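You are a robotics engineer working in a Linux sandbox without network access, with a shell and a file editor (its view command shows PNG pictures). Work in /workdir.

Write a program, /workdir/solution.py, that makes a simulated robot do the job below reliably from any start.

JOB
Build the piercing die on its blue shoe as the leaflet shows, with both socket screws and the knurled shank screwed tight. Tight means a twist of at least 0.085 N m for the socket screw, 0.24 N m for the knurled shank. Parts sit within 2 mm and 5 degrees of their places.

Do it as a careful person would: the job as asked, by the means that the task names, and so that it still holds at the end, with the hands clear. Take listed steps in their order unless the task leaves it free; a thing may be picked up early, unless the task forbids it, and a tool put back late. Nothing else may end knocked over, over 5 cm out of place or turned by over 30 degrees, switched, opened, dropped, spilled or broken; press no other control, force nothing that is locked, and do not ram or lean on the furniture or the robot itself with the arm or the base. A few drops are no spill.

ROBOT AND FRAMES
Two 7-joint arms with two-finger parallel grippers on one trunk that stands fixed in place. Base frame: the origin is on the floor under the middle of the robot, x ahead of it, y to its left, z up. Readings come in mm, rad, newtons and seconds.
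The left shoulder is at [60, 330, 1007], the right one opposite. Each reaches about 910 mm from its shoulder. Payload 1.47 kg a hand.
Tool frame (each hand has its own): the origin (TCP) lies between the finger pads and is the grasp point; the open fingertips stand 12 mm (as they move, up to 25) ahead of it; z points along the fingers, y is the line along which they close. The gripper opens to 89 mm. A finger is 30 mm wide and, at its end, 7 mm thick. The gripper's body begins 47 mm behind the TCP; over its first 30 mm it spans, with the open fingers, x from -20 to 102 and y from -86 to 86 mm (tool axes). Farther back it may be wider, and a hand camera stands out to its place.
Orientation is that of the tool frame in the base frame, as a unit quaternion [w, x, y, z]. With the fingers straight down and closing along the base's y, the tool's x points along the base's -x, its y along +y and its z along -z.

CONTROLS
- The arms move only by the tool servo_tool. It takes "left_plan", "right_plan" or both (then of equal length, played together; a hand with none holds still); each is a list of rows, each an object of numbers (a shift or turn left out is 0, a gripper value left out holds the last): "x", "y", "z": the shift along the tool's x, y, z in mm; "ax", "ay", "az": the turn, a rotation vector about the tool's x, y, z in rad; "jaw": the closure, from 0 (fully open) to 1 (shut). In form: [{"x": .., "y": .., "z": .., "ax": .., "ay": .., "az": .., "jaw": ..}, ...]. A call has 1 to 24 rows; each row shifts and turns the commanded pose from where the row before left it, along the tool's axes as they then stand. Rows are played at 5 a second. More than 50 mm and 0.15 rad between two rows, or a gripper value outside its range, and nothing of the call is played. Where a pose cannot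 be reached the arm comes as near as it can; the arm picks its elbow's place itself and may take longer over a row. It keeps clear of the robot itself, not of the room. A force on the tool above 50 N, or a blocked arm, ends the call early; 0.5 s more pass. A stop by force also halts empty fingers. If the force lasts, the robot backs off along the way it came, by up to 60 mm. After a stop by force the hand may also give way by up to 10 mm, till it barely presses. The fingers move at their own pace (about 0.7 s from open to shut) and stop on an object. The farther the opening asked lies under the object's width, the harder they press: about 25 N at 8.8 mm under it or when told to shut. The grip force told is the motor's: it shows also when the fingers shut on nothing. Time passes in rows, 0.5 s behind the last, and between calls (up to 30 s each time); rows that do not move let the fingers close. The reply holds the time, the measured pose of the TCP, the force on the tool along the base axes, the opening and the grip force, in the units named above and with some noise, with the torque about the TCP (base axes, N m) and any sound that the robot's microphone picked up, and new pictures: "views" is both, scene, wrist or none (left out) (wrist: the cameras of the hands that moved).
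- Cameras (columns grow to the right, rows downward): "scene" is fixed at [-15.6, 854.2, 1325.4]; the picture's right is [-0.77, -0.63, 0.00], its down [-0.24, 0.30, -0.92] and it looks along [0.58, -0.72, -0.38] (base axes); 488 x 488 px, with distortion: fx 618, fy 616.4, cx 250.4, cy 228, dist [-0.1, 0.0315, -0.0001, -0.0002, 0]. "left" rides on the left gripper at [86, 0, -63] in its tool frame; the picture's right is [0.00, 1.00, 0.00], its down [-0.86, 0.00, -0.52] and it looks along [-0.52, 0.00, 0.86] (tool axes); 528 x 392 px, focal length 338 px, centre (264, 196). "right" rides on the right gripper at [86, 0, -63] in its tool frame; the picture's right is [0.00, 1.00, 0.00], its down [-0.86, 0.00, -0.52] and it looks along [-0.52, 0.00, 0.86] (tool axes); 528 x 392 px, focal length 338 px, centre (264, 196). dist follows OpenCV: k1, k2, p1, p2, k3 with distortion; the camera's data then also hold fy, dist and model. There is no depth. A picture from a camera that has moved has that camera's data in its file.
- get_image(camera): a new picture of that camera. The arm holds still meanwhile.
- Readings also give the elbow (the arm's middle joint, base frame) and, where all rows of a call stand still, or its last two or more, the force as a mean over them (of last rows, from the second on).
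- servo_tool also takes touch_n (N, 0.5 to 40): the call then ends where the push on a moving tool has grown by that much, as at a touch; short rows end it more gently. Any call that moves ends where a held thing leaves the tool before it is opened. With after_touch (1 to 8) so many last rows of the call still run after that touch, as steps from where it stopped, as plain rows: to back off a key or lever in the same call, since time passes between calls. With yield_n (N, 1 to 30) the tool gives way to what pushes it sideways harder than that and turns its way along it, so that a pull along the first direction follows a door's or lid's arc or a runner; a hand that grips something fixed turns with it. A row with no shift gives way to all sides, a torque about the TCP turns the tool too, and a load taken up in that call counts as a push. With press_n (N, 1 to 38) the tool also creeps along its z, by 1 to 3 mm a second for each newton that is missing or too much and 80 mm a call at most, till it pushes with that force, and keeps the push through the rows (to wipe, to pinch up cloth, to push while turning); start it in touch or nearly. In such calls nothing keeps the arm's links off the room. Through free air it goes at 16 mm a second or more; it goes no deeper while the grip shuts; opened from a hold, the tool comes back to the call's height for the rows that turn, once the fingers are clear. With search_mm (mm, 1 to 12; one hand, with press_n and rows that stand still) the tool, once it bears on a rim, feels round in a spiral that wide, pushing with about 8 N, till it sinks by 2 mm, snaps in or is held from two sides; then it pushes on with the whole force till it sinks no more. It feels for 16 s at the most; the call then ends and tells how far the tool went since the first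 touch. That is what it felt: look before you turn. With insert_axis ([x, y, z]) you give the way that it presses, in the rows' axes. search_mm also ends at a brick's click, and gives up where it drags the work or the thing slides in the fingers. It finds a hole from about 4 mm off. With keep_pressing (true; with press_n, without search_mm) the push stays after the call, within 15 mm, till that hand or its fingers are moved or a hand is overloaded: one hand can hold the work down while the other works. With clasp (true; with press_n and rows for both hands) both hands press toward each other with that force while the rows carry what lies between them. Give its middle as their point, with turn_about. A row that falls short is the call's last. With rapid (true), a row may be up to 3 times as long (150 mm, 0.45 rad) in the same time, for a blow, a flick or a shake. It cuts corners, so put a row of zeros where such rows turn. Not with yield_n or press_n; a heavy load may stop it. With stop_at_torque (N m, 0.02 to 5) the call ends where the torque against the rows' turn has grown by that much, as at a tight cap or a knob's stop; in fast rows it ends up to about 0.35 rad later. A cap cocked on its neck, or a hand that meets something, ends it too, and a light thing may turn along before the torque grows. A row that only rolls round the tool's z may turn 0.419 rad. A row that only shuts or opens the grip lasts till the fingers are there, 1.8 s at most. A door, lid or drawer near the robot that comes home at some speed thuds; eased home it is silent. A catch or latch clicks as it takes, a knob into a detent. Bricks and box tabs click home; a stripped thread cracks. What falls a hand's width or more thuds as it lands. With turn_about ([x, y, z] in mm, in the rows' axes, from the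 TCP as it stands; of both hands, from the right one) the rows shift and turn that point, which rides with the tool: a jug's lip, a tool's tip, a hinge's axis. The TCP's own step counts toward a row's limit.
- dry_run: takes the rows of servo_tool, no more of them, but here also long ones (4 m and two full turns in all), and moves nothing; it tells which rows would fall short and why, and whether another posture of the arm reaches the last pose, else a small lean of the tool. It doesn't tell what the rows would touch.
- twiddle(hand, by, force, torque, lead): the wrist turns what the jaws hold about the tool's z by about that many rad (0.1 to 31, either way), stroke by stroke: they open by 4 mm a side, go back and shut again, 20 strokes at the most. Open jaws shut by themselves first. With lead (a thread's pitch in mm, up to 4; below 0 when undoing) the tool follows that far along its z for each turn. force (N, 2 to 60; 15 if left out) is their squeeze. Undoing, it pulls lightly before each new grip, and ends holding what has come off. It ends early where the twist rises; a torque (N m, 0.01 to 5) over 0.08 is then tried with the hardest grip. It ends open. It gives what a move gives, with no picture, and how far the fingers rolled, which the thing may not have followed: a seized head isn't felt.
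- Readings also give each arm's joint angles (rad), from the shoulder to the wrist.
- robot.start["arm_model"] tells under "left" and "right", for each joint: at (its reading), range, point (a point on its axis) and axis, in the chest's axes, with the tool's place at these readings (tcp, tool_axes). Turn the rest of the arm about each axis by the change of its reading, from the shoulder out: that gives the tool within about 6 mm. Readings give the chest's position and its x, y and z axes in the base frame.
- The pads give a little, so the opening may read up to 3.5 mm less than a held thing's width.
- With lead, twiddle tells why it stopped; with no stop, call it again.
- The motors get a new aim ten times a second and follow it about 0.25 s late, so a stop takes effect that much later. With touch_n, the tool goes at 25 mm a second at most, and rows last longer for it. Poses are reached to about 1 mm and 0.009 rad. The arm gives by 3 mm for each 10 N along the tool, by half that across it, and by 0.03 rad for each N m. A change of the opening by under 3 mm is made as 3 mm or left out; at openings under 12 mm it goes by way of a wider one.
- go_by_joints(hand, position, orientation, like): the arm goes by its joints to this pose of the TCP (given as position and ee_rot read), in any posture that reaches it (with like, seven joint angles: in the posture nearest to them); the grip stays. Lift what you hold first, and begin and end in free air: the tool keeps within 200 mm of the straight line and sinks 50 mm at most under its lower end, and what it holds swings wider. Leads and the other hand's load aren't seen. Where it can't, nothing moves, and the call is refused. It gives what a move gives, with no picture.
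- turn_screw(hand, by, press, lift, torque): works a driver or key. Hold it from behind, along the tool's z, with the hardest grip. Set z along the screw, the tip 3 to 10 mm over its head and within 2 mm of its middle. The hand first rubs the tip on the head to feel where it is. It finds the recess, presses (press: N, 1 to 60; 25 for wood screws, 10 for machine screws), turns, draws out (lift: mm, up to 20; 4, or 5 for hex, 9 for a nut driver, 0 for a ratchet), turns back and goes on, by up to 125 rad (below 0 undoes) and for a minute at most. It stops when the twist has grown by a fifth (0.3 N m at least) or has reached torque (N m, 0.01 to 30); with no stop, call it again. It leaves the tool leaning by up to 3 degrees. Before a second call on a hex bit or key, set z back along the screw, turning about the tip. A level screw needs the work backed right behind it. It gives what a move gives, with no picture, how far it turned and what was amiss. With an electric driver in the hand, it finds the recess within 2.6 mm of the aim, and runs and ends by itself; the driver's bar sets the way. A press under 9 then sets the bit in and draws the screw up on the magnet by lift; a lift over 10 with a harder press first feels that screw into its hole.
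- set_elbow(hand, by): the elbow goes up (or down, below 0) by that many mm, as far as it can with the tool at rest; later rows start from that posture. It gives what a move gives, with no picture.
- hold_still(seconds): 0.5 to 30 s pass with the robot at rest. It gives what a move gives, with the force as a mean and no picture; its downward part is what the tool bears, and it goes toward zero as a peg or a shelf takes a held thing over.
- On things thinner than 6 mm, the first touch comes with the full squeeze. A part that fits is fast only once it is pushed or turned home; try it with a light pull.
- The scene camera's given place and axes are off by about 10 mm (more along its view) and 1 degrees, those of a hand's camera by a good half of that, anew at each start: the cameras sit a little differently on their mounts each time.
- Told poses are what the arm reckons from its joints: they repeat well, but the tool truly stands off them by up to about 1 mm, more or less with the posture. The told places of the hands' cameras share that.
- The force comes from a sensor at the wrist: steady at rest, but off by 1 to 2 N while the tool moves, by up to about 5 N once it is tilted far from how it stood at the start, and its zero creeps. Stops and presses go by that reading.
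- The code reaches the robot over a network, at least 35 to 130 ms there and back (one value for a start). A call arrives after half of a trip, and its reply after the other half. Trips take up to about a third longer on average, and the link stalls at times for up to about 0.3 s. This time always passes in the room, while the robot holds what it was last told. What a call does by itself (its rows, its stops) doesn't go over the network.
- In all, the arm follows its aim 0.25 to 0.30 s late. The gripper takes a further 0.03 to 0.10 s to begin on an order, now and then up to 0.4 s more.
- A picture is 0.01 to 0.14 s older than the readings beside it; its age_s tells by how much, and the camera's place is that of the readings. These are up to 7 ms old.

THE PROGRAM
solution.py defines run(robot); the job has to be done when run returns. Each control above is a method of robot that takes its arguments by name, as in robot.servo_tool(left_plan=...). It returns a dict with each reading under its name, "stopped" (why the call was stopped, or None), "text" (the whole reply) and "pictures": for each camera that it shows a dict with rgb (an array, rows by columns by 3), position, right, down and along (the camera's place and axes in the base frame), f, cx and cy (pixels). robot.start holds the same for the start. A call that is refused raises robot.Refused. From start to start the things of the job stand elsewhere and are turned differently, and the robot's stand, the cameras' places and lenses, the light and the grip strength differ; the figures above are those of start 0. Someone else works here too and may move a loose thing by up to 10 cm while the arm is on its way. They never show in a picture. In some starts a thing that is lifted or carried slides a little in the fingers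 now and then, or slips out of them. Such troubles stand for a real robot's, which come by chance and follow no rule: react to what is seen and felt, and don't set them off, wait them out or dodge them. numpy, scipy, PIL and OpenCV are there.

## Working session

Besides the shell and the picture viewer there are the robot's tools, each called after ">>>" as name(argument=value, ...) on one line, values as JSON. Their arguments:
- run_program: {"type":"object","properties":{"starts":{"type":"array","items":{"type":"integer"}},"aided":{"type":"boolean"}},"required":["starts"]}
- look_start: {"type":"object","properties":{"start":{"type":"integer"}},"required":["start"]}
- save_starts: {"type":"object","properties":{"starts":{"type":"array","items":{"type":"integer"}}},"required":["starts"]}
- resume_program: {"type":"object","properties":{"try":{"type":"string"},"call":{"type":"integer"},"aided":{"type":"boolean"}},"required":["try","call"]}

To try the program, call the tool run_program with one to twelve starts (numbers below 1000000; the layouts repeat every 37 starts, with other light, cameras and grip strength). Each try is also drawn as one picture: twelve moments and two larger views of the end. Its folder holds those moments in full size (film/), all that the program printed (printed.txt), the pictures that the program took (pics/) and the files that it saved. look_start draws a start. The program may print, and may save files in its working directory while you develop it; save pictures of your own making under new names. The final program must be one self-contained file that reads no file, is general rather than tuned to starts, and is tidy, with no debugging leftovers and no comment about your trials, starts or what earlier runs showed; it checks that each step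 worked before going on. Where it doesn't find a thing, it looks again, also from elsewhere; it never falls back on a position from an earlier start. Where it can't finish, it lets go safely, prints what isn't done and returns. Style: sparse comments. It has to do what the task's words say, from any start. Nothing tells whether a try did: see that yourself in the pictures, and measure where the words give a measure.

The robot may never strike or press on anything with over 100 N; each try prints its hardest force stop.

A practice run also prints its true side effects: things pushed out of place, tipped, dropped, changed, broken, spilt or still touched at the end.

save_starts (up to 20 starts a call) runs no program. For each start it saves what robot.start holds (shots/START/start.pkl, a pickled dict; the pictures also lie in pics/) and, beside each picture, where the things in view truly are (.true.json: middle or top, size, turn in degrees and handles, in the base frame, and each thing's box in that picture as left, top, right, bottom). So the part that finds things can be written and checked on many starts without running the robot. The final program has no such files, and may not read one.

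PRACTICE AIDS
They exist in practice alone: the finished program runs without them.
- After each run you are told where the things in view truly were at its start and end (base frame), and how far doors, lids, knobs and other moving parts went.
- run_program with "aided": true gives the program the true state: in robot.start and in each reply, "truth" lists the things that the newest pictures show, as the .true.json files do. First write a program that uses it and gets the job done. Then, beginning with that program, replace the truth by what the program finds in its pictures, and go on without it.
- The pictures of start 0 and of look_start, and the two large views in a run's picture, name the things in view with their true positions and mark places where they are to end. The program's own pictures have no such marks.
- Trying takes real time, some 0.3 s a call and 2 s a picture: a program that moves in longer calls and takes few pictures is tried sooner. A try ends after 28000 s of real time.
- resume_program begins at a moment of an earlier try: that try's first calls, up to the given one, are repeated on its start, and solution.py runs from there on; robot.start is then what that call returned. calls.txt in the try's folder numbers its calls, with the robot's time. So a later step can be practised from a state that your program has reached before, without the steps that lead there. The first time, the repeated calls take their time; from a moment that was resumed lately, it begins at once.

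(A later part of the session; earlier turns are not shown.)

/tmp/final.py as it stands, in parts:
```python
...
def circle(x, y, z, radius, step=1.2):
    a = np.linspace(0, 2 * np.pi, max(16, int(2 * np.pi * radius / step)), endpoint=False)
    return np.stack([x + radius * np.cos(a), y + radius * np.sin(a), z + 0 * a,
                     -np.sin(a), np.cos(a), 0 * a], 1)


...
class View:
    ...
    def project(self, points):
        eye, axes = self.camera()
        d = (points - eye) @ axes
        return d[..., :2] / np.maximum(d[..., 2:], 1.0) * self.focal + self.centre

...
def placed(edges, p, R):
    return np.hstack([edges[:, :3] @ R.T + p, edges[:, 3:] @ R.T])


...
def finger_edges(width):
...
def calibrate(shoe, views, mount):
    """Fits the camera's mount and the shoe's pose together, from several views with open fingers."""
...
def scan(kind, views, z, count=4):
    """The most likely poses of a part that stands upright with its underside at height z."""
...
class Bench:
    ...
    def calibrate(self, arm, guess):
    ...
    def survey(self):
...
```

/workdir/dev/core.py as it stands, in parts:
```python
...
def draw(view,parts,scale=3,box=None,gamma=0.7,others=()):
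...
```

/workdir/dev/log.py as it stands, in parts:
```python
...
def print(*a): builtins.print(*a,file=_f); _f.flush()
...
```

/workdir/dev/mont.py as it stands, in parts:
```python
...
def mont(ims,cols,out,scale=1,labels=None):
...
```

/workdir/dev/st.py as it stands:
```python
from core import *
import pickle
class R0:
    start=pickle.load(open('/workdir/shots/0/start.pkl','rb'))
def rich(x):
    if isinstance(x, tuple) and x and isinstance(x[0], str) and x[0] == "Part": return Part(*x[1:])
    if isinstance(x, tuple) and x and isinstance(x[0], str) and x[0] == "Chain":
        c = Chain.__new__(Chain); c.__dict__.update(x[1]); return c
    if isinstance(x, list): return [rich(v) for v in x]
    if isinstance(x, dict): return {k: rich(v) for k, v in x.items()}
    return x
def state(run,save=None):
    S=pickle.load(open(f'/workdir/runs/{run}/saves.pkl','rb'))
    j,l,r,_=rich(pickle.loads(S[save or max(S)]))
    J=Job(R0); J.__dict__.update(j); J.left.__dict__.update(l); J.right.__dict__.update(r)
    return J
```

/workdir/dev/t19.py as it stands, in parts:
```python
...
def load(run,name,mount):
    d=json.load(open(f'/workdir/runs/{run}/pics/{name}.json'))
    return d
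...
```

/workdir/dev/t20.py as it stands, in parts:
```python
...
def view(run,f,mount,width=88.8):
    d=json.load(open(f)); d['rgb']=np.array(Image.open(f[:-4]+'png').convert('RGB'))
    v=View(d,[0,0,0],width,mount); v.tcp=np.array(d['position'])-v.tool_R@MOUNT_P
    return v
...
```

```bash
cd /workdir; cat dev/src/60_tow.py; cat dev/brief.py; cat /tmp/bash_jobs.1000/e79777f311d5/stdout
```

```text
# ---------------------------------------------------------------- the long plates

LONG_PLATES = ("punch plate", "backing plate")
HOLE, PLATE_END, BAR = 85.0, 105.0, 63.0


def hook_pose(point, heading):
    """The pose at which the shut fingertips' corner hangs in the pillar hole that opens at the point."""
    R = pointing(heading, 45)
    return point - UP * 6.4 - R @ [-15, 0, fingertip(0)], R


def underside(bar, u):
    """The height of a plate's underside at u along it, while the rest's outer bar is at `bar` along it."""
    return REST_HEIGHT * (PLATE_END - u) / (PLATE_END - bar) if bar > -PLATE_END else 0.0


class Towing(Hands):
    """The long plates lie beyond the reach of a grasp, so they are first drawn to the free bench beside the racks
    with a fingertip in a pillar hole. `end` is 1 for the outer hole and -1 for the inner one, which pushes."""

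    def nearest_rest(self, p):
        return min((part for part in self.loose if part.kind == "rest"), key=lambda rest: distance(rest.p, p),
                   default=None)

    def rest_under(self, plate):
        rest = self.nearest_rest(plate.p)
        raised = plate.middle[2] - plate.shape.height / 2 > self.z + 2.5
        return rest if rest and raised and (abs((rest.p - plate.p) @ plate.R)[:2] < [175, 45]).all() else None

    def bar(self, plate):
        """Where along the plate the outer bar of its rest is."""
        rest = self.rest_under(plate)
        return BAR + (rest.p - plate.p)[:2] @ unit(plate.R[:2, 0]) if rest else -2 * PLATE_END

    def trails(self, plate, end):
        """Yields paths of the hole, each with the plate's directions along it for two ways of trailing."""
        side = np.sign(plate.R[1, 0])
        s = np.arange(0, 430 if end > 0 else 150, 10.0)
        shapes = (product((-45, -28, -14, 0, 10, 20, 32), (50, 110, 170, 230), (0, 30, 60)) if end > 0
                  else product((-8, 0, 8), [999], [0]))
        for veer, run, bend in shapes:
            angles = np.radians(plate.yaw + side * ((bend + veer) * np.clip((s - run) / 90, 0, 1) - veer))
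            steps = 10 * np.stack([np.cos(angles), np.sin(angles), 0 * s], 1)
            path = plate.at(HOLE * end, 0, 0) * [1, 1, 0] + np.cumsum(steps, 0) - steps[0]
            along = [np.tile(unit(plate.R[:, 0] * [1, 1, 0]), (2, 1))]
            for step in steps[1:]:
                along.append(unit(along[-1] * [[130], [190]] + end * step))
            yield path, np.array(along)

    def best_drag(self, arm, plate, source, end):
        """The margin, the poses of the hook and the plate's last pose for the best way to drag it."""
        rest = self.rest_under(plate)
        relief, points = Relief(self.things(source, rest), self.z), self.cloud(source)
        outline = rectangle(210, 46, 0, 3, 8)[:, :3]
        first_bar, back, options = self.bar(plate), max(925, plate.cloud()[:, 0].max() + 12), []
        for path, along in self.trails(plate, end):
            middles = path[:, None] - end * HOLE * along
            rim = (middles[:, :, None] + along[:, :, None] * outline[:, :1]
                   + np.cross(UP, along)[:, :, None] * outline[:, 1:2])
            room = np.min([relief.room(rim), back - rim[..., 0], 610 - abs(rim[..., 1] - self.shoe.p[1])], (0, 2, 3))
            # Where the plate starts in a tight spot, it only must not get into a tighter one.
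            tight = np.logical_and.accumulate((room < 6) & (room > room[0] - 3))
            room = np.minimum.accumulate(np.maximum(room, np.maximum(10 - 5 * np.arange(len(path)), 4 * tight)))
            bars = first_bar - np.cumsum([0, *(np.diff(middles[:, 0], axis=0) * along[1:, 0]).sum(1)])
            for n in range(3, len(path), 3 if end > 0 else 2):
                if room[n] > 1 and not tight[n] and (bars[n] < -135 if end > 0 else bars[n] > -88 and abs(bars[n]) > 12):
                    last = plate.moved(middles[n].mean(0) + UP * self.z, spin(bearing(along[n].sum(0))))
                    if end < 0:
                        last.p[2] += underside(min(bars[n], 0), 0)
                        last.R = last.R @ rot([0, (bars[n] < 0) * REST_HEIGHT / (PLATE_END - bars[n]), 0])
                    margin = min(room[n], 10)
                    if end > 0:
                        margin = min(margin, self.ease(last, points, [arm]))
                    bonus = min(room[n], 25) / 8 - n / 12 - 1.5 * np.linalg.norm(unit(path[1] - path[0]) - along[0, 0])
                    options.append((margin, bonus, path[:n + 1], bars[:n + 1], last))
        best = (-np.inf, -np.inf, None, None)
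        for margin, bonus, path, bars, last in sorted(options, key=lambda option: -option[0] - option[1])[:24]:
            if margin + bonus <= best[0] + best[1] or best[0] > 9:
                break
            # The hook tips the plate off the bar before it would tip by itself.
            tipped = np.clip(((38 if end > 0 else -10) - bars) / 25, 0, 1)
            heights = [REST_HEIGHT + share * (underside(min(bar, 13), HOLE * end) - REST_HEIGHT)
                       for bar, share in zip(bars, tipped)]
            holes = path + UP * (self.z + plate.shape.height + np.array(heights))[:, None]
            holes[0] = plate.at(HOLE * end, 0, plate.shape.height)
            ways = [[hook_pose(hole, arm.radial(holes[0]) + aside) for hole in holes] for aside in range(-60, 61, 12)]
            hand, poses = max(((min(self.merit(arm, *pose, 0, points) for pose in way[::3] + way[-1:]), way)
                               for way in ways), key=lambda option: option[0])
            margin = min(margin, hand)
            if end < 0 and margin > 0 and margin + bonus > best[0] + best[1]:
                margin = min(margin, self.best_drag(arm, last, source, 1)[0])
            if margin + bonus > best[0] + best[1]:
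                best = (margin, bonus, poses, last)
        return best[0], best[2], best[3]

    def pull(self, arm, poses, on_rest, zero):
        """Draws the hooked plate along. A hard push at first tips it over the bar, so that the rest stays behind."""
        poses = [(np.array([*p[:2], arm.p[2]]), R) for p, R in poses]
        for force, step, part in ((20 if on_rest else 5, 4, poses[1:8]), (5, 10.5, poses[8:])):
            for first in range(0, len(part), 16):
                stretch = [(np.array([*p[:2], arm.p[2]]), R) for p, R in part[first:first + 16]]
                done = arm.press(force + zero, *[{}] * (3 * (step == 4)), *stretch, step=step)
                log("pulled", done, arm.pose()[0] - stretch[-1][0], arm.read("ft_force"))
                if not done:
                    return

    def tow(self, plate):
        """Drags a plate once toward where it can be grasped. Returns where to look for it, or None if it can't."""
        arm, rest = self.nearer_arm(plate.p), self.rest_under(plate)
        outward = plate if plate.R[1, 0] * arm.sign > 0 else plate.moved(R=plate.R @ spin(180))
        end, (margin, poses, last) = 1, self.best_drag(arm, outward, plate, 1)
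        if margin < 7:
            other = (outward, -1) if rest else (outward.moved(R=outward.R @ spin(180)), 1)
            drag = self.best_drag(arm, other[0], plate, other[1])
            if drag[0] > margin + 1:
                (outward, end), (margin, poses, last) = other, drag
        if margin < 0:
            return None
        log("tow", plate.kind, end, round(margin, 1), len(poses), round(heading_of(poses[0][1])), last.p, round(last.yaw))
        p, R = poses[0]
        self.travel(arm, p + UP * 55, R, OPEN, look=True)
        view, seen = arm.view(), outward
        for reaches in ((9, 6, 4), (3, 2, 1.5, 1.5)):
            seen = fit(seen, [view], FLAT, reaches, self.things(plate))
        shift = seen.at(HOLE * end, 0, 0) - outward.at(HOLE * end, 0, 0)
        log("hole", shift, round(seen.score, 2), view, seen)
        if seen.score < 0.5:
            return plate.middle
        arm.go(0, {}, {}, (p + shift + UP * 13, R), step=20, settle=2)
        zero = arm.read("ft_force")[2]
        arm.follow((p + shift - UP * 5, R), step=3, touch_n=4, free=False)
        log("hooked", arm.pose()[0] - p - shift, arm.read("ft_force"), zero)
        near = plate.middle
        if arm.pose()[0][2] < p[2] + 3.5:
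            shift = arm.pose()[0] - p
            poses = [(q + shift, R) for q, _ in poses]
            if end > 0:
                self.pull(arm, poses, bool(rest), zero)
            else:
                arm.follow(*poses[1:], touch_n=20, free=False)
            near = last.middle + level(arm.p - poses[-1][0])
        arm.rise(35, step=8)
        return near

    def bring_within_reach(self, kind):
        plate, stuck = self.locate(kind), False
        for _ in range(7):
            if self.ease(plate, self.cloud(plate)) > 1.5:
                return plate
            before, rest = plate, self.rest_under(plate)
            self.astray += [home for home in self.homes if rest and self.nearest_rest(home.p) is rest]
            near = None if stuck and not rest else self.tow(plate)
            plate = self.find_anew(plate, self.slide(plate) if near is None else near)
            stuck = not stuck and distance(plate.p, before.p) < 5
            if rest and plate.p[2] > self.z + 2.5:
                # The rest still bears the plate, so it cannot be far from the plate's middle.
                leeway = 60 if plate.lean < 2 else 165
                along = (rest.p - plate.p) @ plate.R[:, 0]
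                rest.p = rest.p + level(plate.R[:, 0]) * (np.clip(along, -leeway, leeway) - along)
        raise Trouble(f"the {kind} cannot be brought within reach")

    def put_back(self, home):
        """Looks whether a rest came along with its plate, and if so carries it back."""
        for _ in range(3):
            rest = self.nearest_rest(home.p)
            try:
                rest = self.find_anew(rest)
            except Trouble:
                self.loose.append(rest)
                raise
            log("rest", rest.p - home.p, round(wrap(rest.yaw - home.yaw, 180)))
            if distance(rest.p, home.p) < 40 and abs(wrap(rest.yaw - home.yaw, 180)) < 22:
                return
            places = [Place(home.moved(home.p + [dx, dy, 0], home.R @ spin(turn)), (0, 180), self.z, 0, 4)
                      for dx, dy, turn in product((0, -20), (0, -15, 15), (0, -10, 10))]
            plan = self.plan(rest, places[:1]) or self.plan(rest, places)
            if not plan:
                rest.p += level(self.slide(rest, [level(place.part.p - rest.p) for place in places]) - rest.middle)
            elif self.take(plan[0], rest, *plan[1:3], sure=True):
                self.set_down(plan[0], plan[3])
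                self.loose.append(plan[0].dropped)
                plan[0].dropped = None
        raise Trouble("a plate's rest is out of place")

    def tidy_rests(self):
        for home in dict.fromkeys(self.astray):
            rest = self.nearest_rest(home.p)
            if all(self.rest_under(part) is not rest for part in self.loose if part.kind in LONG_PLATES):
                try:
                    self.put_back(home)
                    self.astray = [other for other in self.astray if other is not home]
                except Trouble as trouble:
                    log("TROUBLE", trouble)
import sys,re
# one line per step: only what departs from a plain first-shot success
for run in sys.argv[1:]:
    print('==',run); out=[]
    for l in open(f'/workdir/runs/{run}/log.txt'):
        m=re.match(r'\s*(\d+)\s+(\d+) (.*)',l)
        if not m: out.append(l.rstrip()[:150]); continue
        t=re.sub(r'T\[.*|#\d+','',m[3]).strip(); n=[float(x) for x in re.findall(r'-?\d+\.?\d*',t)]; w=t.split()[0] if t else ''
        if w=='plan': k=' '.join(t.split()[1:3]); out.append(f'\n{m[1]} {k}'+(' LOW '+t if len(n)>1 and min(n[-2:])<3 or 'none' in t else ''))
        elif w=='dab' and 'False' in t: out.append('d')
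        elif w=='search': out.append('S[%.1f %.1f %.1f]'%tuple(n[:3]))
        elif w=='inhand' and (abs(n[2])>2 or abs(n[3])>2 or n[4]<0.5): out.append('H[%.1f %.1f° %.2f]'%tuple(n[2:5]))
        elif w=='die' and (max(map(abs,n[:3]))>1.5 or n[4]<0.5): out.append('D[%.1f %.1f %.1f %.2f]'%(*n[:3],n[4]))
        elif w=='pressed' and n[2]>1.2: out.append('P%.1f'%n[2])
        elif w=='wiggled': out.append('W%.1f'%n[2])
        elif w=='pinched': out.append('p')
        elif w=='sits': out.append('s%.2f'%n[3]+(' z%.1f'%n[2] if abs(n[2])>2 else ''))
        elif w=='strokes': out.append('\n  '+t)
        elif w=='stroke': out.append('%d%s'%(n[4],'T' if 'True' in t else '') if 'True' in t else '.')
        elif w in('TROUBLE','slide','vain','found','rest','refused','tow','end') or w=='pulled' and 'False' in t: out.append('|'+re.sub(r' +',' ',t)[:90]+'|')
        elif w=='*' and re.search('limit|blocked|left the tool|reach|thud|sound',t): out.append('<'+re.sub(r'.*stopped in','',t)[:70]+'>')
    print(' '.join(out))
2
30
012_start0 rack T [ 719. -231.] 0.52 0.57 True 4 | rack T [627. 196.] 0.49 0.39 False 4 | rack T [673. 196.] 0.44 0.34 False 4 | rack T [905. 109.] 0.43 0.43 False 1 | rack T [ 975. -122.] 0.38 0.48 False 2 | rack T [ 614. -273.] 0.38 0.28 False 4 | backing plate F [ 835. -200.] 0.36 0.4 True 3 | bush F [ 969. -148.] 0.62 0.55 True 1
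012_start1 rack T [811.  43.] 0.4 0.23 False 6 | rack T [ 449. -201.] 0.37 0.65 False 3 | rack T [810. -93.] 0.37 0.37 False 6 | rack T [ 906. -118.] 0.37 0.32 False 2 | rack T [810. -15.] 0.36 0.33 False 6 | rack T [ 712. -238.] 0.35 0.42 True 4 | rack T [633. 177.] 0.34 0.34 False 4 | punch plate F [967.  42.] 0.32 0.39 True 2 | spring T [551. -54.] 0.66 0.56 True 4
012_start4 rack T [894.  54.] 0.37 0.35 False 3 | rack T [1011. -201.] 0.36 0.54 False 1 | rack T [ 738. -341.] 0.36 0.44 True 3 | rack T [ 912. -167.] 0.35 0.28 False 2 | rack T [1017.   87.] 0.35 0.58 False 1 | rack T [889. 149.] 0.34 0.35 False 2 | rack T [827.  80.] 0.34 0.14 False 5 | die block F [859. 114.] 0.54 0.42 True 2 | bush T [590. -22.] 0.7 0.57 True 4
012_start5 rack T [984.  87.] 0.37 0.53 False 2 | rack T [1005. -198.] 0.35 0.56 False 1 | rack T [902.  70.] 0.35 0.34 False 2 | rack T [524. 137.] 0.35 0.45 False 3 | rack T [ 690. -358.] 0.35 0.42 True 3 | rack T [ 694. -277.] 0.34 0.38 True 4 | rack T [842. 138.] 0.34 0.16 False 4 | die block F [874. 102.] 0.51 0.47 True 1 | die block F [545. 106.] 0.32 0.43 True 3 | die block F [961.  95.] 0.3 0.4 True 1
017_start10 rack T [ 988. -173.] 0.4 0.52 False 2 | rack T [ 980. -308.] 0.39 0.52 False 1 | rack T [ 781. -257.] 0.35 0.42 False 4 | rack T [ 882. -271.] 0.34 0.33 False 2 | rack T [ 672. -303.] 0.34 0.43 True 4 | rack T [ 580. -243.] 0.33 0.32 False 3 | rack T [804. 172.] 0.33 0.17 False 4 | die block F [832. 171.] 0.39 0.42 True 4 | die block F [543. 231.] 0.29 0.42 True 2 | punch plate F [825.  92.] 0.41 0.4 True 5 | punch plate F [831. 172.] 0.41 0.44 True 4 | punch plate F [834. 213.] 0.33 0.4 True 3 | bush F [ 978. -300.] 0.67 0.53 True 1 | bush F [ 973. -346.] 0.6 0.5 True 1
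017_start11 rack T [ 716. -232.] 0.5 0.51 True 4 | rack T [880. 131.] 0.4 0.49 False 2 | rack T [ 996. -178.] 0.39 0.47 False 2 | rack T [988. 110.] 0.36 0.45 False 2 | rack T [ 450. -201.] 0.35 0.55 False 3 | rack T [875.  57.] 0.34 0.48 False 3 | die block F [852.  96.] 0.49 0.45 True 2 | punch plate F [961.  71.] 0.34 0.39 True 2 | bush F [ 995. -217.] 0.62 0.47 True 1
017_start8 rack T [ 700. -233.] 0.43 0.46 True 4 | rack T [ 986. -172.] 0.42 0.51 False 2 | rack T [885.  12.] 0.39 0.38 False 2 | rack T [450. 277.] 0.36 0.61 False 2 | rack T [902.  83.] 0.35 0.4 False 2 | rack T [ 701. -316.] 0.34 0.41 True 4 | die block F [537. 124.] 0.31 0.44 True 3 | bush F [ 986. -209.] 0.66 0.51 True 1
017_start9 rack T [908. 127.] 0.37 0.35 False 1 | rack T [1015. -222.] 0.35 0.59 False 1 | rack T [ 449. -203.] 0.35 0.62 False 3 | rack T [ 915. -140.] 0.35 0.22 False 2 | rack T [ 915. -220.] 0.33 0.29 False 1 | rack T [1015.   64.] 0.33 0.48 False 2 | rack T [896.  52.] 0.33 0.29 False 2 | die block F [878.  94.] 0.54 0.47 True 1
019_start49 rack T [ 985. -297.] 0.43 0.65 False 1 | rack T [892.  21.] 0.41 0.56 False 2 | rack T [ 886. -115.] 0.4 0.37 False 3 | rack T [ 986. -165.] 0.4 0.57 False 2 | rack T [986.  -7.] 0.39 0.53 False 2 | rack T [ 618. -299.] 0.36 0.35 True 4 | die block F [867.  57.] 0.56 0.43 True 2 | bush F [ 983. -298.] 0.68 0.59 True 1 | bush F [ 987. -251.] 0.55 0.5 True 1 | bush F [ 981. -344.] 0.53 0.54 True 1
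019_start50 rack T [894.  96.] 0.42 0.35 False 2 | rack T [ 984. -223.] 0.42 0.54 False 1 | rack T [998.  65.] 0.37 0.49 False 2 | rack T [884.  23.] 0.34 0.3 False 3 | rack T [991. -87.] 0.34 0.5 False 2 | rack T [996. 342.] 0.34 0.7 False 1 | die block F [976.  75.] 0.3 0.39 True 2 | bush F [ 983. -215.] 0.68 0.58 True 1 | bush F [ 980. -261.] 0.58 0.5 True 1 | bush F [ 984. -168.] 0.55 0.44 True 1
019_start51 rack T [694. 133.] 0.47 0.47 True 4 | rack T [ 977. -178.] 0.47 0.51 False 2 | rack T [636. 177.] 0.39 0.35 False 4 | rack T [ 880. -102.] 0.39 0.34 False 3 | rack T [891. 112.] 0.38 0.47 False 1 | rack T [ 449. -205.] 0.34 0.63 False 3 | die block F [873.  68.] 0.49 0.45 True 2 | backing plate F [ 974. -123.] 0.36 0.39 True 2 | bush F [ 972. -122.] 0.61 0.44 True 2
019_start52 rack T [1004. -272.] 0.37 0.64 False 1 | rack T [ 520. -282.] 0.36 0.3 False 3 | rack T [811.  77.] 0.35 0.21 False 5 | rack T [987.  24.] 0.35 0.47 False 2 | rack T [811. 151.] 0.33 0.19 False 4 | rack T [ 683. -246.] 0.33 0.33 True 4 | die block F [840. 113.] 0.52 0.5 True 2 | punch plate F [840.  73.] 0.44 0.4 True 3 | punch plate F [838. 154.] 0.41 0.46 True 2 | punch plate F [837. 193.] 0.32 0.39 True 2
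021_start2 rack T [ 625. -306.] 0.45 0.38 True 4 | rack T [828.   2.] 0.39 0.27 False 6 | rack T [ 993. -134.] 0.38 0.53 False 2 | rack T [ 520. -345.] 0.36 0.3 False 2 | rack T [ 696. -234.] 0.36 0.39 False 4 | rack T [ 892. -115.] 0.35 0.32 False 2 | punch plate F [957. 117.] 0.32 0.42 True 2 | bush F [ 992. -122.] 0.62 0.49 True 2 | bush F [ 995. -168.] 0.6 0.52 True 1
021_start3 rack T [ 998. -105.] 0.38 0.54 False 2 | rack T [ 598. -278.] 0.36 0.31 False 4 | rack T [ 542. -254.] 0.35 0.3 False 3 | rack T [ 636. -302.] 0.35 0.31 True 4 | rack T [ 691. -350.] 0.34 0.41 True 3 | rack T [851. 114.] 0.34 0.57 False 4 | die block F [823.  76.] 0.47 0.4 True 5 | punch plate F [824. 119.] 0.42 0.47 True 5 | punch plate F [820.  38.] 0.41 0.45 True 6 | bush F [ 997. -132.] 0.59 0.52 True 1
021_start4 rack T [1013. -200.] 0.37 0.59 False 1 | rack T [ 913. -166.] 0.37 0.29 False 2 | rack T [894.  54.] 0.37 0.35 False 3 | rack T [ 449. -344.] 0.35 0.53 False 3 | rack T [ 739. -340.] 0.35 0.41 True 3 | rack T [1017.   88.] 0.34 0.59 False 1 | rack T [692. 133.] 0.34 0.33 False 4 | die block F [859. 115.] 0.53 0.42 True 2 | backing plate F [868. -50.] 0.36 0.5 True 2
021_start5 rack T [523. 137.] 0.36 0.45 False 3 | rack T [984.  87.] 0.36 0.53 False 2 | rack T [902.  70.] 0.36 0.35 False 2 | rack T [894. 143.] 0.34 0.37 False 1 | rack T [841. 138.] 0.34 0.16 False 4 | rack T [1006. -198.] 0.34 0.57 False 1 | rack T [895. -67.] 0.34 0.25 False 2 | die block F [873. 102.] 0.53 0.47 True 1 | die block F [545. 106.] 0.31 0.4 True 3 | spring F [944. 272.] 0.29 0.41 True 1
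023_start53 rack T [ 586. -298.] 0.5 0.45 False 3 | rack T [ 977. -176.] 0.45 0.43 False 2 | rack T [965. -38.] 0.39 0.4 False 2 | rack T [953. 114.] 0.39 0.32 False 2 | rack T [ 589. -338.] 0.38 0.48 False 2 | rack T [ 635. -324.] 0.38 0.39 True 4 | rack T [961.  15.] 0.37 0.48 False 2 | die block F [848. 111.] 0.42 0.41 True 3 | bush T [ 565. -110.] 0.65 0.53 True 3 | bush F [ 973. -213.] 0.63 0.49 True 1
023_start54 rack T [905. 114.] 0.44 0.45 False 1 | rack T [ 997. -212.] 0.43 0.48 False 2 | rack T [893.  41.] 0.4 0.28 False 3 | rack T [ 701. -236.] 0.39 0.39 True 4 | rack T [1001.   76.] 0.37 0.49 False 2 | rack T [999. -76.] 0.35 0.4 False 2 | die block F [875.  80.] 0.54 0.4 True 2 | backing plate F [ 872. -197.] 0.35 0.39 True 5 | spring T [555. -35.] 0.66 0.54 True 4 | bush F [ 996. -204.] 0.63 0.55 True 1 | bush F [ 996. -251.] 0.62 0.49 True 1 | bush F [ 996. -157.] 0.61 0.39 True 1
023_start55 rack T [ 991. -295.] 0.4 0.55 False 1 | rack T [ 986. -166.] 0.37 0.49 False 2 | rack T [979.   2.] 0.36 0.38 False 2 | rack T [ 884. -115.] 0.35 0.31 False 3 | rack T [894.  18.] 0.35 0.35 False 2 | rack T [ 741. -247.] 0.33 0.38 True 4 | rack T [843.  96.] 0.33 0.15 False 5 | die block F [870.  56.] 0.51 0.39 True 2 | bush F [ 989. -341.] 0.58 0.51 True 1
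023_start56 rack T [ 979. -193.] 0.42 0.51 False 1 | rack T [ 987. -322.] 0.4 0.54 False 1 | rack T [968. -25.] 0.39 0.51 False 2 | rack T [ 451. -204.] 0.38 0.58 False 3 | rack T [ 451. -339.] 0.36 0.56 False 3 | rack T [ 551. -294.] 0.36 0.3 False 3 | die block F [858.  68.] 0.52 0.41 True 2 | bush F [ 985. -369.] 0.54 0.51 True 1
025_start57 rack T [ 984. -228.] 0.41 0.48 False 1 | rack T [908.  62.] 0.4 0.35 False 2 | rack T [904.  20.] 0.4 0.32 False 2 | rack T [900. -22.] 0.37 0.27 False 2 | rack T [ 881. -247.] 0.35 0.47 False 2 | rack T [728. 133.] 0.35 0.4 False 4 | die block F [834.  48.] 0.45 0.4 True 5 | die block F [837.  86.] 0.36 0.43 True 4 | bush F [ 982. -218.] 0.65 0.57 True 1 | bush F [ 977. -265.] 0.58 0.52 True 1 | bush F [ 985. -171.] 0.57 0.43 True 1
025_start58 rack T [ 699. -275.] 0.35 0.33 True 4 | rack T [ 546. -305.] 0.34 0.28 False 3 | rack T [586. 165.] 0.34 0.3 False 4 | rack T [ 593. -283.] 0.34 0.17 False 4 | rack T [894.  50.] 0.33 0.29 False 2 | die block F [856.  68.] 0.53 0.46 True 2 | die block F [838. 102.] 0.42 0.42 True 4 | backing plate F [ 822. -215.] 0.36 0.45 True 3 | bush F [ 633. -124.] 0.64 0.62 True 3
026_start61 rack T [892.  11.] 0.41 0.33 False 2 | rack T [943.  38.] 0.38 0.31 False 2 | rack T [988.  42.] 0.36 0.54 False 2 | rack T [ 450. -206.] 0.36 0.49 False 3 | rack T [ 550. -252.] 0.36 0.36 False 3 | rack T [903.  86.] 0.35 0.33 False 2 | rack T [ 450. -342.] 0.35 0.57 False 2
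026_start62 rack T [525. 184.] 0.41 0.42 False 3 | rack T [806. 140.] 0.4 0.19 False 4 | rack T [712. 133.] 0.4 0.39 True 4 | rack T [969.  61.] 0.39 0.46 False 2 | rack T [ 898. -171.] 0.38 0.39 False 2 | rack T [ 998. -233.] 0.38 0.54 False 1 | die block F [832. 100.] 0.5 0.48 True 4 | punch plate F [833. 139.] 0.44 0.46 True 2 | bush F [ 996. -226.] 0.6 0.47 True 1
026_start63 rack T [ 715. -269.] 0.77 0.57 True 4 | rack T [877. 127.] 0.39 0.42 False 2 | rack T [ 981. -174.] 0.37 0.45 False 2 | rack T [823. 126.] 0.35 0.16 False 4 | rack T [956.  -2.] 0.35 0.48 False 2 | rack T [1005. -305.] 0.33 0.5 False 1 | rack T [ 617. -282.] 0.33 0.28 False 4 | rack T [776. 134.] 0.33 0.22 False 4 | rack T [ 450. -336.] 0.33 0.55 False 2 | die block F [852.  89.] 0.54 0.42 True 3 | bush T [594.   6.] 0.56 0.46 True 4 | bush F [ 997. -258.] 0.52 0.54 True 1 | bush F [1008. -350.] 0.52 0.46 True 1
026_start64 rack T [907.  65.] 0.39 0.36 False 2 | rack T [ 671. -280.] 0.39 0.36 True 4 | rack T [903. 141.] 0.38 0.4 False 1 | rack T [1018. -202.] 0.38 0.58 False 1 | rack T [ 707. -231.] 0.35 0.26 True 4 | rack T [810.   2.] 0.35 0.4 False 6 | die block F [880. 102.] 0.51 0.47 True 1 | die block F [878. 140.] 0.41 0.47 True 1 | backing plate F [ 866. -207.] 0.34 0.44 True 2
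026_start65 rack T [ 954. -253.] 0.46 0.48 False 1 | rack T [ 947. -118.] 0.4 0.37 False 2 | rack T [946.  36.] 0.4 0.44 False 2 | rack T [939. 154.] 0.38 0.4 False 1 | rack T [ 451. -199.] 0.38 0.51 False 3 | rack T [ 451. -334.] 0.36 0.48 False 3 | rack T [ 853. -227.] 0.35 0.28 False 4 | rack T [ 691. -347.] 0.34 0.41 True 3 | die block F [853.  84.] 0.57 0.53 True 3 | die block F [851. 126.] 0.42 0.4 True 2 | die block F [592. 256.] 0.3 0.41 True 2 | die block F [ 994. -243.] 0.29 0.42 True 1 | backing plate F [ 944. -207.] 0.48 0.47 True 2 | backing plate F [ 945. -296.] 0.43 0.39 True 1 | bush F [ 946. -252.] 0.73 0.65 True 1 | bush F [ 942. -206.] 0.55 0.41 True 1
026_start66 rack T [ 737. -230.] 0.42 0.43 True 4 | rack T [893.  51.] 0.36 0.37 False 2 | rack T [1014. -187.] 0.35 0.6 False 1 | rack T [816. 100.] 0.34 0.2 False 4 | rack T [ 631. -229.] 0.34 0.28 False 4 | rack T [865. 119.] 0.34 0.46 False 4 | die block F [856.  73.] 0.54 0.4 True 3 | die block F [558. 233.] 0.28 0.41 True 2
026_start67 rack T [ 985. -171.] 0.45 0.54 False 2 | rack T [898. 115.] 0.39 0.4 False 1 | rack T [ 699. -232.] 0.36 0.4 False 4 | rack T [ 450. -202.] 0.35 0.58 False 3 | rack T [450. 140.] 0.35 0.51 False 3 | rack T [550. 175.] 0.35 0.29 False 3 | rack T [ 710. -170.] 0.35 0.39 False 4 | die block F [861.  89.] 0.54 0.5 True 1 | bush F [ 981. -207.] 0.66 0.48 True 1
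026_start68 rack T [ 985. -170.] 0.47 0.59 False 2 | rack T [901. 124.] 0.43 0.44 False 1 | rack T [882.  52.] 0.36 0.29 False 2 | rack T [ 732. -259.] 0.34 0.32 True 4 | rack T [991. 339.] 0.34 0.64 False 1 | rack T [ 689. -297.] 0.34 0.41 True 4 | die block F [867.  93.] 0.54 0.53 True 1 | punch plate F [966.   0.] 0.33 0.43 True 2 | punch plate F [969.  81.] 0.31 0.42 True 2 | spring F [941. 272.] 0.31 0.47 True 1 | bush F [ 980. -205.] 0.69 0.47 True 1 | bush F [ 983. -113.] 0.63 0.41 True 2
```

```bash
cd /workdir/dev; for s in 61 62 66 67 68; do echo == $s; cat ../runs/026_start$s/printed.txt; python3 brief.py 026_start$s | cut -c1-260; done
```

```text
== 61
== 026_start61
|tow backing plate 1 10 22 41 [ 785.62 -373.61 740.5 ] -115| |found backing plate [ 780.02 -373.65 744.5 ] [0. 0. 1.] -114.3| |found rest [ 860.05 -183.86 747. ] [0. 0. 1.] -16.9| |rest [ 0.91 -2.37 0. ] -1| 
31 dowel left s0.72 
43 dowel left s0.61 
54 die block s0.94 
66 bush left s0.78 
81 bush right s0.69 
95 stripper right s0.95 
106 screw right s0.83 
118 screw right s0.83 
  strokes left 60.0 14 . . . . . . . . . . . . 21T 26T 28T 
  strokes right 90.0 10 . . . . . . . . 5T 7T 9T 
  strokes left 60.0 14 27T 27T 
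  strokes right 90.0 10 11T 13T 
214 pillar left s0.60 
227 pillar left s0.71 
239 spring left s0.77 
253 spring left s0.71 |tow punch plate 1 10 25 -1 [797.74 250.19 740.5 ] 118| |found punch plate [789.59 245.42 756.85] [-0.06 0.08 1. ] -67.3| 
274 punch plate s0.77 |found rest [836.75 163.36 747. ] [0. 0. 1.] -163.0| |rest [-34.04 110.72 0. ] 26| 
295 rest left |found rest [870.19 50.77 747. ] [0. 0. 1.] -9.2| |rest [-0.59 -1.87 0. ] 0| 
307 punch right H[0.4 -1.2° 0.47] d d d d d s0.92 
332 punch right d d s0.89 
350 backing plate s0.88 
363 shank right s0.60 
  strokes right 75.0 7 . . . . . . . . . 98T 2T 4T |end real 3945.88 cpu 57.71|
== 62
== 026_start62
|tow backing plate -1 8.5 6 19 [ 870.47 -182.21 752.89] -91| |found backing plate [ 871.58 -179.91 755.12] [-0.13 -0. 0.99] -90.3| |tow backing plate 1 9.5 40 29 [ 763.45 -505.02 739.89] -129| |found backing plate [ 750.41 -494.05 743.89] [0. 0. 1.] -116.9| |f
40 rest right |found rest [ 871.28 -133.76 746.39] [0. 0. 1.] 179.2| |rest [-0.09 -1.54 0. ] 0| 
52 dowel left H[-0.1 -2.0° 0.60] s0.70 
67 dowel left H[0.5 -0.5° 0.49] s0.68 
78 die block s0.88 
90 bush left s0.82 
104 bush right s0.67 
118 stripper right s0.95 
132 screw right H[1.0 0.5° 0.38] s0.76 
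144 screw right s0.71 
  strokes left 60.0 14 . . . . . . . . . . . 113T 1T 1T 
  strokes right 90.0 10 . . . . . . . 169T 0T 1T 
  strokes left 60.0 14 51T 1T 
  strokes right 90.0 10 0T 1T 
236 pillar left s0.64 
251 pillar left s0.68 
265 spring left s0.52 z-2.4 
279 spring left H[-1.5 -2.0° 0.71] s0.60 |tow punch plate 1 10 25 1 [795.7 312.71 739.89] 110| |found punch plate [787.78 309.06 744.89] [0. 0. 1.] -75.2| 
300 punch plate s0.69 |found rest [835.79 112.04 746.39] [0. 0. 1.] -178.6| |rest [ 5.71 11.19 0. ] 5| 
315 punch right s0.58 
331 punch right s0.67 
345 backing plate s0.92 
358 shank right s0.50 
  strokes right 75.0 7 . . . . . . . . . 98T 2T 3T |end real 4024.61 cpu 66.41|
== 66
Trying again: the stripper slipped out of the fingers.
== 026_start66
|tow backing plate -1 6.4 4 4 [ 858.61 -211.12 752.54] -105| |found backing plate [ 860.47 -209.11 755.28] [-0.09 0.03 1. ] -103.9| |tow backing plate 1 5.3 34 39 [ 789.21 -476.32 739.54] -126| |found backing plate [ 783.18 -472.35 743.54] [0. 0. 1.] -119.8| |
40 dowel left s0.72 
52 dowel left s0.59 
66 die block H[-5.2 -0.5° 0.85] s0.92 
78 bush left s0.72 
92 bush right S[-0.3 -0.1 8.1] s0.70 
110 stripper right < row 3 (right hand): the held thing left the tool; the commanded pose > |TROUBLE the stripper slipped out of the fingers| < row 1 (right hand): the held thing left the tool; the commanded pose > |found stripper [ 607.1 -237.93 745.54] [0. 0
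121 stripper right s0.88 
132 screw right H[-1.5 -0.7° 0.37] d s0.76 
146 screw right H[0.8 -1.6° 0.49] s0.68 
  strokes left 60.0 14 . . . . . . . . . . . 92T 36T 36T 
  strokes right 90.0 10 . . . . . . . 170T 1T 1T 
  strokes left 60.0 14 36T 38T 
  strokes right 90.0 10 2T 1T 
241 pillar left s0.69 
254 pillar left s0.69 
266 spring left s0.38 
277 spring right s0.46 |tow punch plate 1 10 25 -1 [790.81 301.45 739.54] 108| |found punch plate [790.28 302.92 744.54] [0. 0. 1.] -71.0| 
302 punch plate s0.78 |found rest [851.6 82.11 746.04] [0. 0. 1.] -159.2| |rest [-2.81 8.99 0. ] -1| 
317 punch right s0.56 
332 punch right H[0.3 -2.9° 0.58] d d d d d s0.72 
356 backing plate s0.88 
368 shank right s0.54 
  strokes right 75.0 7 . . . . . . . . . 111T 17T 17T |end real 4183.46 cpu 80.74|
== 67
== 026_start67
|tow backing plate 1 9.1 34 51 [ 742.44 -497.9 739.58] -122| |found backing plate [ 742.93 -496.87 743.58] [0. 0. 1.] -119.8| |found rest [ 847.28 -221.49 746.08] [0. 0. 1.] -15.0| |rest [ -3.52 -16.45 0. ] 0| 
32 dowel left H[-0.1 -0.2° 0.44] S[-0.2 -0.2 -0.4] s0.59 
48 dowel left s0.74 
60 die block s0.82 
72 bush left s0.81 
86 bush right s0.74 
103 stripper right s0.85 
117 screw right s0.56 
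132 screw right s0.73 
  strokes left 60.0 14 . . . . . . . . . . . 95T 39T 40T 
  strokes right 90.0 10 D[0.8 -1.5 0.1 0.67] . . . . . . . 172T 0T 0T 
  strokes left 60.0 14 35T 38T 
  strokes right 90.0 10 0T 1T 
224 pillar left s0.66 
236 pillar left s0.69 
247 spring left s0.67 z-2.6 
259 spring right s0.57 |tow punch plate 1 10 34 1 [789.4 381.67 739.58] 114| |found punch plate [775.12 379.51 744.58] [0. 0. 1.] -74.8| 
286 punch plate s0.76 |found rest [859.09 92.17 746.08] [0. 0. 1.] -20.2| |rest [-0.19 2.67 0. ] 0| 
303 punch right d s0.72 
322 punch right d s0.64 
339 backing plate s0.81 
352 shank left H[-3.0 -1.5° 0.66] s0.49 
  strokes right 75.0 7 D[0.3 -1.8 -0.1 0.61] . . . . . . . . . 98T 5T 4T |end real 4000.46 cpu 53.17|
== 68
== 026_start68
|tow backing plate 1 10 22 26 [ 761.51 -415.76 740.08] -112| |found backing plate [ 751.87 -415.28 744.08] [0. 0. 1.] -108.4| |found rest [ 823.38 -218.34 746.58] [0. 0. 1.] -11.8| |rest [-0.53 1.42 0. ] 1| 
31 dowel left S[-0.5 0.3 -1.1] s0.69 
44 dowel left s0.76 
58 die block s0.86 
73 bush right s0.71 
90 bush right s0.64 
106 stripper right s0.87 
119 screw right s0.67 
131 screw right s0.75 
  strokes left 60.0 14 D[0.2 -1.7 0.5 0.80] . . . . . . . . . . . 96T 40T 40T 
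  strokes right 90.0 10 . . . . . . . 172T 2T 2T 
  strokes left 60.0 14 35T 38T 
  strokes right 90.0 10 3T 0T 
226 pillar left s0.68 
241 pillar left s0.72 
252 spring left s0.52 
264 spring left s0.62 z-2.8 |tow punch plate 1 10 28 1 [795.16 321.32 740.08] 116| |found punch plate [781.67 314.69 745.08] [0. 0. 1.] -73.8| 
287 punch plate s0.80 |found rest [880.59 100.6 746.58] [0. 0. 1.] 178.7| |rest [15.59 6.33 0. ] 13| 
304 punch right P4.8 p p s0.67 
330 punch right s0.86 
344 backing plate s0.74 
358 shank right s0.48 
  strokes right 82.5 12 . . . . . . . . 138T 3T 3T |end real 4045.25 cpu 56.03|
```

```bash
cd /workdir/runs; for r in 019* 021* 023* 025* 026*; do echo $r $(grep calibrate $r/log.txt | cut -c 22-100 | tr -s ' '); done; python3 - <<'E'
import pickle,numpy as np,collections
res=pickle.load(open('/tmp/survey.pkl','rb'))
T=collections.defaultdict(list);F=collections.defaultdict(list)
for run,out in res:
    if not out: continue
    n=0
    for k,ok,p,g,s,t,nv in out:
        if k=='rack': ok=n<2; n+=1
        if ok: T[k].append((round(g+s,2),s,t,run))
        elif t and s>0.4 and p[0]<915: F[k].append((round(g+s,2),s,run))
for k in T: print(k,sorted(T[k])[:3],'min fit',min(x[1] for x in T[k]),'\n    F',sorted(F[k])[-3:])
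E
```

```text
019_start49 right [709.97 -48.54 740.21] 0.96 [-1.39 0.78 -1.81 0.01 0. -0. ] left [710.75 -50.18 740.31] 0.94 [-1.14 0.59 6.03 0.01 -0.01 0.01]
019_start50 right [708.99 -49.94 738.52] 0.99 [-3.54 1.87 2. -0.01 -0.01 -0.01] left [709.73 -49.82 739.68] 0.97 [10.78 -2.98 -9.23 -0. -0.01 0.01]
019_start51 right [710.3 -49.19 739.6 ] 0.94 [ 7.53 4.39 2.8 -0.01 0. 0.01] left [709.75 -49.77 739.59] 0.94 [-1.97 0.88 3.24 -0. -0. 0.02]
019_start52 right [710.21 -49.77 739.95] 0.94 [-5.02 2.16 -1.95 0.01 0. 0. ] left [710.27 -49.15 739.82] 0.94 [-3.5 2.92 5.83 0. -0.01 -0.01]
021_start2 right [708.98 -50.1 738.91] 0.98 [ 0.49 5.25 -5.64 -0. -0.01 -0. ] left [710.24 -49.9 740.04] 0.98 [ 0.25 -3.05 -1.67 0. -0.01 0. ]
021_start3 right [709.91 -48.88 739.54] 0.91 [ 5.17 -2.09 -7.78 -0.01 0. -0.01] left [710.3 -49.7 739.72] 0.9 [-3.32 -9.28 4.69 -0. 0. 0.01]
021_start4 right [709.81 -49.66 739.26] 0.95 [-2.32 6.29 1.65 0.01 0.01 -0.01] left [710.17 -48.64 740.62] 0.92 [10.94 -3.06 -9.12 -0. -0.01 0. ]
021_start5 right [709.2 -50.42 738.47] 0.97 [-2.99 -1.65 3.31 0. 0.01 -0. ] left [709.48 -50.56 739.3 ] 0.96 [-4.9 -4.22 -1.74 0. 0.01 -0. ]
023_start53 right [710.26 -49.36 739.91] 0.94 [11.73 -1.04 -7.99 0. 0.01 -0.01] left [709.8 -49.1 739.64] 0.96 [ 2.06 0.51 0.81 -0.01 -0.01 0.01]
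023_start54 right [709.97 -49.26 740.05] 0.97 [ 7.99 -1.82 -2.93 -0. 0. 0. ] left [709.84 -50.82 740.12] 0.96 [ 8.33 2.75 -10.72 0. 0.01 0.01]
023_start55 right [710.01 -49.61 739.36] 0.96 [ 9.46 -1.83 -5.51 0.01 -0. -0.01] left [710.06 -49.56 739.57] 0.94 [-3.28 -1.82 3.29 -0. 0. -0. ]
023_start56 right [710.96 -49.12 740.74] 0.96 [ 5.63 1.45 -8.15 -0. 0. 0. ] left [710.81 -49.62 739.9 ] 0.98 [-5.7 2.94 2.43 0. -0. -0. ]
025_start57 right [711.27 -49.37 741.55] 0.91 [ 2.9 1.87 -5.86 0.01 -0.01 0. ] left [710.63 -49.29 740.48] 0.89 [ 5.69 3.95 -4.18 -0.01 0.01 0.01]
025_start58 right [709.63 -49.49 739.61] 0.97 [-4.89 -1.41 1.44 0. -0. -0. ] left [709.78 -50.01 739.59] 0.95 [-6.62 -6.09 3.85 -0.01 0.01 0.01]
025_start59 right [709.89 -50.97 738.82] 0.96 [-2.25 -0.86 8.37 -0. 0.01 -0.01] left [709.62 -49.45 739.36] 0.95 [-0.64 -2.34 9.43 -0.01 -0. 0.01]
025_start60 right [709.9 -50.57 739.17] 0.97 [-0.76 0.97 5.95 -0.01 -0.01 -0. ] left [710.19 -50.25 739.83] 0.95 [-2.92 4.27 12.51 0. 0. -0. ]
026_start61 right [710.48 -49.42 739.81] 0.89 [-0.6 2.35 9.97 -0.02 0. -0.01] left [710.74 -49.74 741.2 ] 0.9 [-0.69 -1.14 3.48 0. -0.01 0. ]
026_start62 right [709.75 -49.44 739.74] 0.98 [-4.4 -4.16 3.49 0. 0. -0. ] left [710.58 -49.66 740.04] 0.97 [-5.94 0.86 8.96 0. 0.01 0. ]
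026_start63 right [710.13 -50.72 739.9 ] 0.98 [ 6.25 -3.96 0.25 -0. -0. -0. ] left [707.42 -48.82 737.15] 0.98 [ 1.23 -9.61 -3.15 -0.01 0.01 0. ]
026_start64 right [709.47 -49.84 740.18] 0.86 [ 6.44 4.94 -3.5 -0. -0.01 0. ] left [710.38 -49.52 740.03] 0.95 [ 0.99 0.02 3.23 0.01 0. -0. ]
026_start65 right [710.45 -50.17 739.61] 0.89 [ 6.47 -7.85 -1.74 -0. 0. 0.01] left [708.58 -50.34 738.82] 0.91 [ 7.46 -4.85 -11.06 -0.01 -0.01 -0. ]
026_start66 right [709.59 -48.9 739.41] 0.95 [-0.76 -2.88 8.87 0.01 -0. 0. ] left [709.87 -49.14 739.67] 0.96 [-1.66 -1.68 3.07 -0. 0. -0. ]
026_start67 right [710.52 -49.79 739.49] 0.98 [ 1.36 -3.22 3.09 -0. 0.01 -0.01] left [710.31 -48.97 739.67] 0.95 [-6.23 6.25 6.04 -0. -0.01 0.01]
026_start68 right [709.92 -48.96 740.18] 0.98 [ 0. 4.93 -3.14 -0. 0.01 0.01] left [710.03 -50.76 739.98] 0.89 [-1.7 -4.9 1.5 -0. -0. -0.01]
rack [(np.float64(1.26), 0.62, np.True_, '026_start63'), (np.float64(1.3), 0.64, np.True_, '019_start50'), (np.float64(1.34), 0.57, np.True_, '026_start63')] min fit 0.57 
    F [(np.float64(0.94), 0.47, '019_start51'), (np.float64(1.01), 0.51, '017_start11'), (np.float64(1.09), 0.57, '012_start0')]
die block [(np.float64(1.35), 0.72, np.True_, '026_start63'), (np.float64(1.57), 0.79, np.True_, '025_start57'), (np.float64(1.62), 0.79, np.True_, '012_start1')] min fit 0.72 
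    F [(np.float64(1.04), 0.5, '026_start67'), (np.float64(1.07), 0.53, '026_start68'), (np.float64(1.1), 0.53, '026_start65')]
stripper [(np.float64(1.44), 0.59, np.True_, '023_start53'), (np.float64(1.47), 0.67, np.True_, '026_start64'), (np.float64(1.53), 0.75, np.True_, '026_start67')] min fit 0.59 
    F []
punch plate [(np.float64(1.39), 0.65, np.True_, '012_start1'), (np.float64(1.45), 0.68, np.True_, '021_start2'), (np.float64(1.46), 0.68, np.True_, '025_start57')] min fit 0.62 
    F [(np.float64(0.87), 0.46, '019_start52'), (np.float64(0.89), 0.47, '021_start3'), (np.float64(0.9), 0.46, '026_start62')]
backing plate [(np.float64(1.16), 0.65, np.True_, '026_start65'), (np.float64(1.17), 0.66, np.True_, '026_start63'), (np.float64(1.22), 0.7, np.True_, '026_start62')] min fit 0.62 
    F [(np.float64(0.78), 0.44, '026_start64'), (np.float64(0.81), 0.45, '025_start58'), (np.float64(0.86), 0.5, '021_start4')]
spring [(np.float64(1.19), 0.6, np.True_, '026_start63'), (np.float64(1.2), 0.54, np.True_, '023_start54'), (np.float64(1.22), 0.56, np.True_, '012_start1')] min fit 0.54 
    F []
bush [(np.float64(1.02), 0.46, np.True_, '026_start63'), (np.float64(1.17), 0.63, np.True_, '026_start63'), (np.float64(1.18), 0.53, np.True_, '023_start53')] min fit 0.46 
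    F [(np.float64(1.26), 0.62, '025_start58')]
```

```bash
cd /workdir/dev; cat > t21.py <<'E'
from st import *
from t20 import view
def calviews(run,side,mount):
    fs=sorted(glob.glob(f'/workdir/runs/{run}/pics/*_{side}.json')); fs=[f for f in fs if '/000_' not in f][3:7]
    return [view(run,f,mount) for f in fs]
if __name__=='__main__':
    ims=[]
    for run,side in (('026_start63','left'),('026_start65','left')):
        m=np.zeros(6); V=calviews(run,side,m)
        start=max((scan("shoe", V[:1], 740 + dz, 1)[0] for dz in (-12, 0, 12)),key=lambda p:p.score)
        for k in range(3):
            start=calibrate(start,V,m); print(run,start.p,round(start.score,3),m[:3],np.degrees(m[3:]))
            if k==0:
                v=V[0]; im=draw(v,[start],3)
                for q in v.project(placed(finger_edges(88.8),v.tcp,v.tool_R)[:,:3]): cv2.circle(im,tuple(np.round(((q+0.5)*3-0.5)*4).astype(int)),4,(255,255,0),-1,cv2.LINE_AA,2)
                ims.append(im[500:])
    mont(ims,1,'/workdir/pics/a.png')
E
python3 t21.py
```

```text
026_start63 [707.88 -49.05 737.37] 0.978 [ 1.22 -9.74 -3.34] [-0.64  0.56 -0.01]
026_start63 [707.89 -49.05 737.37] 0.977 [ 1.22 -9.74 -3.34] [-0.64  0.56 -0.01]
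026_start63 [707.89 -49.05 737.37] 0.977 [ 1.22 -9.74 -3.34] [-0.64  0.56 -0.01]
026_start65 [709.01 -50.84 737.09] 0.87 [  7.36  -5.26 -11.29] [-0.7  -0.19 -0.27]
026_start65 [709.01 -50.84 737.09] 0.869 [  7.37  -5.26 -11.29] [-0.7  -0.19 -0.27]
026_start65 [709.01 -50.85 737.09] 0.87 [  7.36  -5.26 -11.29] [-0.7  -0.19 -0.26]
```

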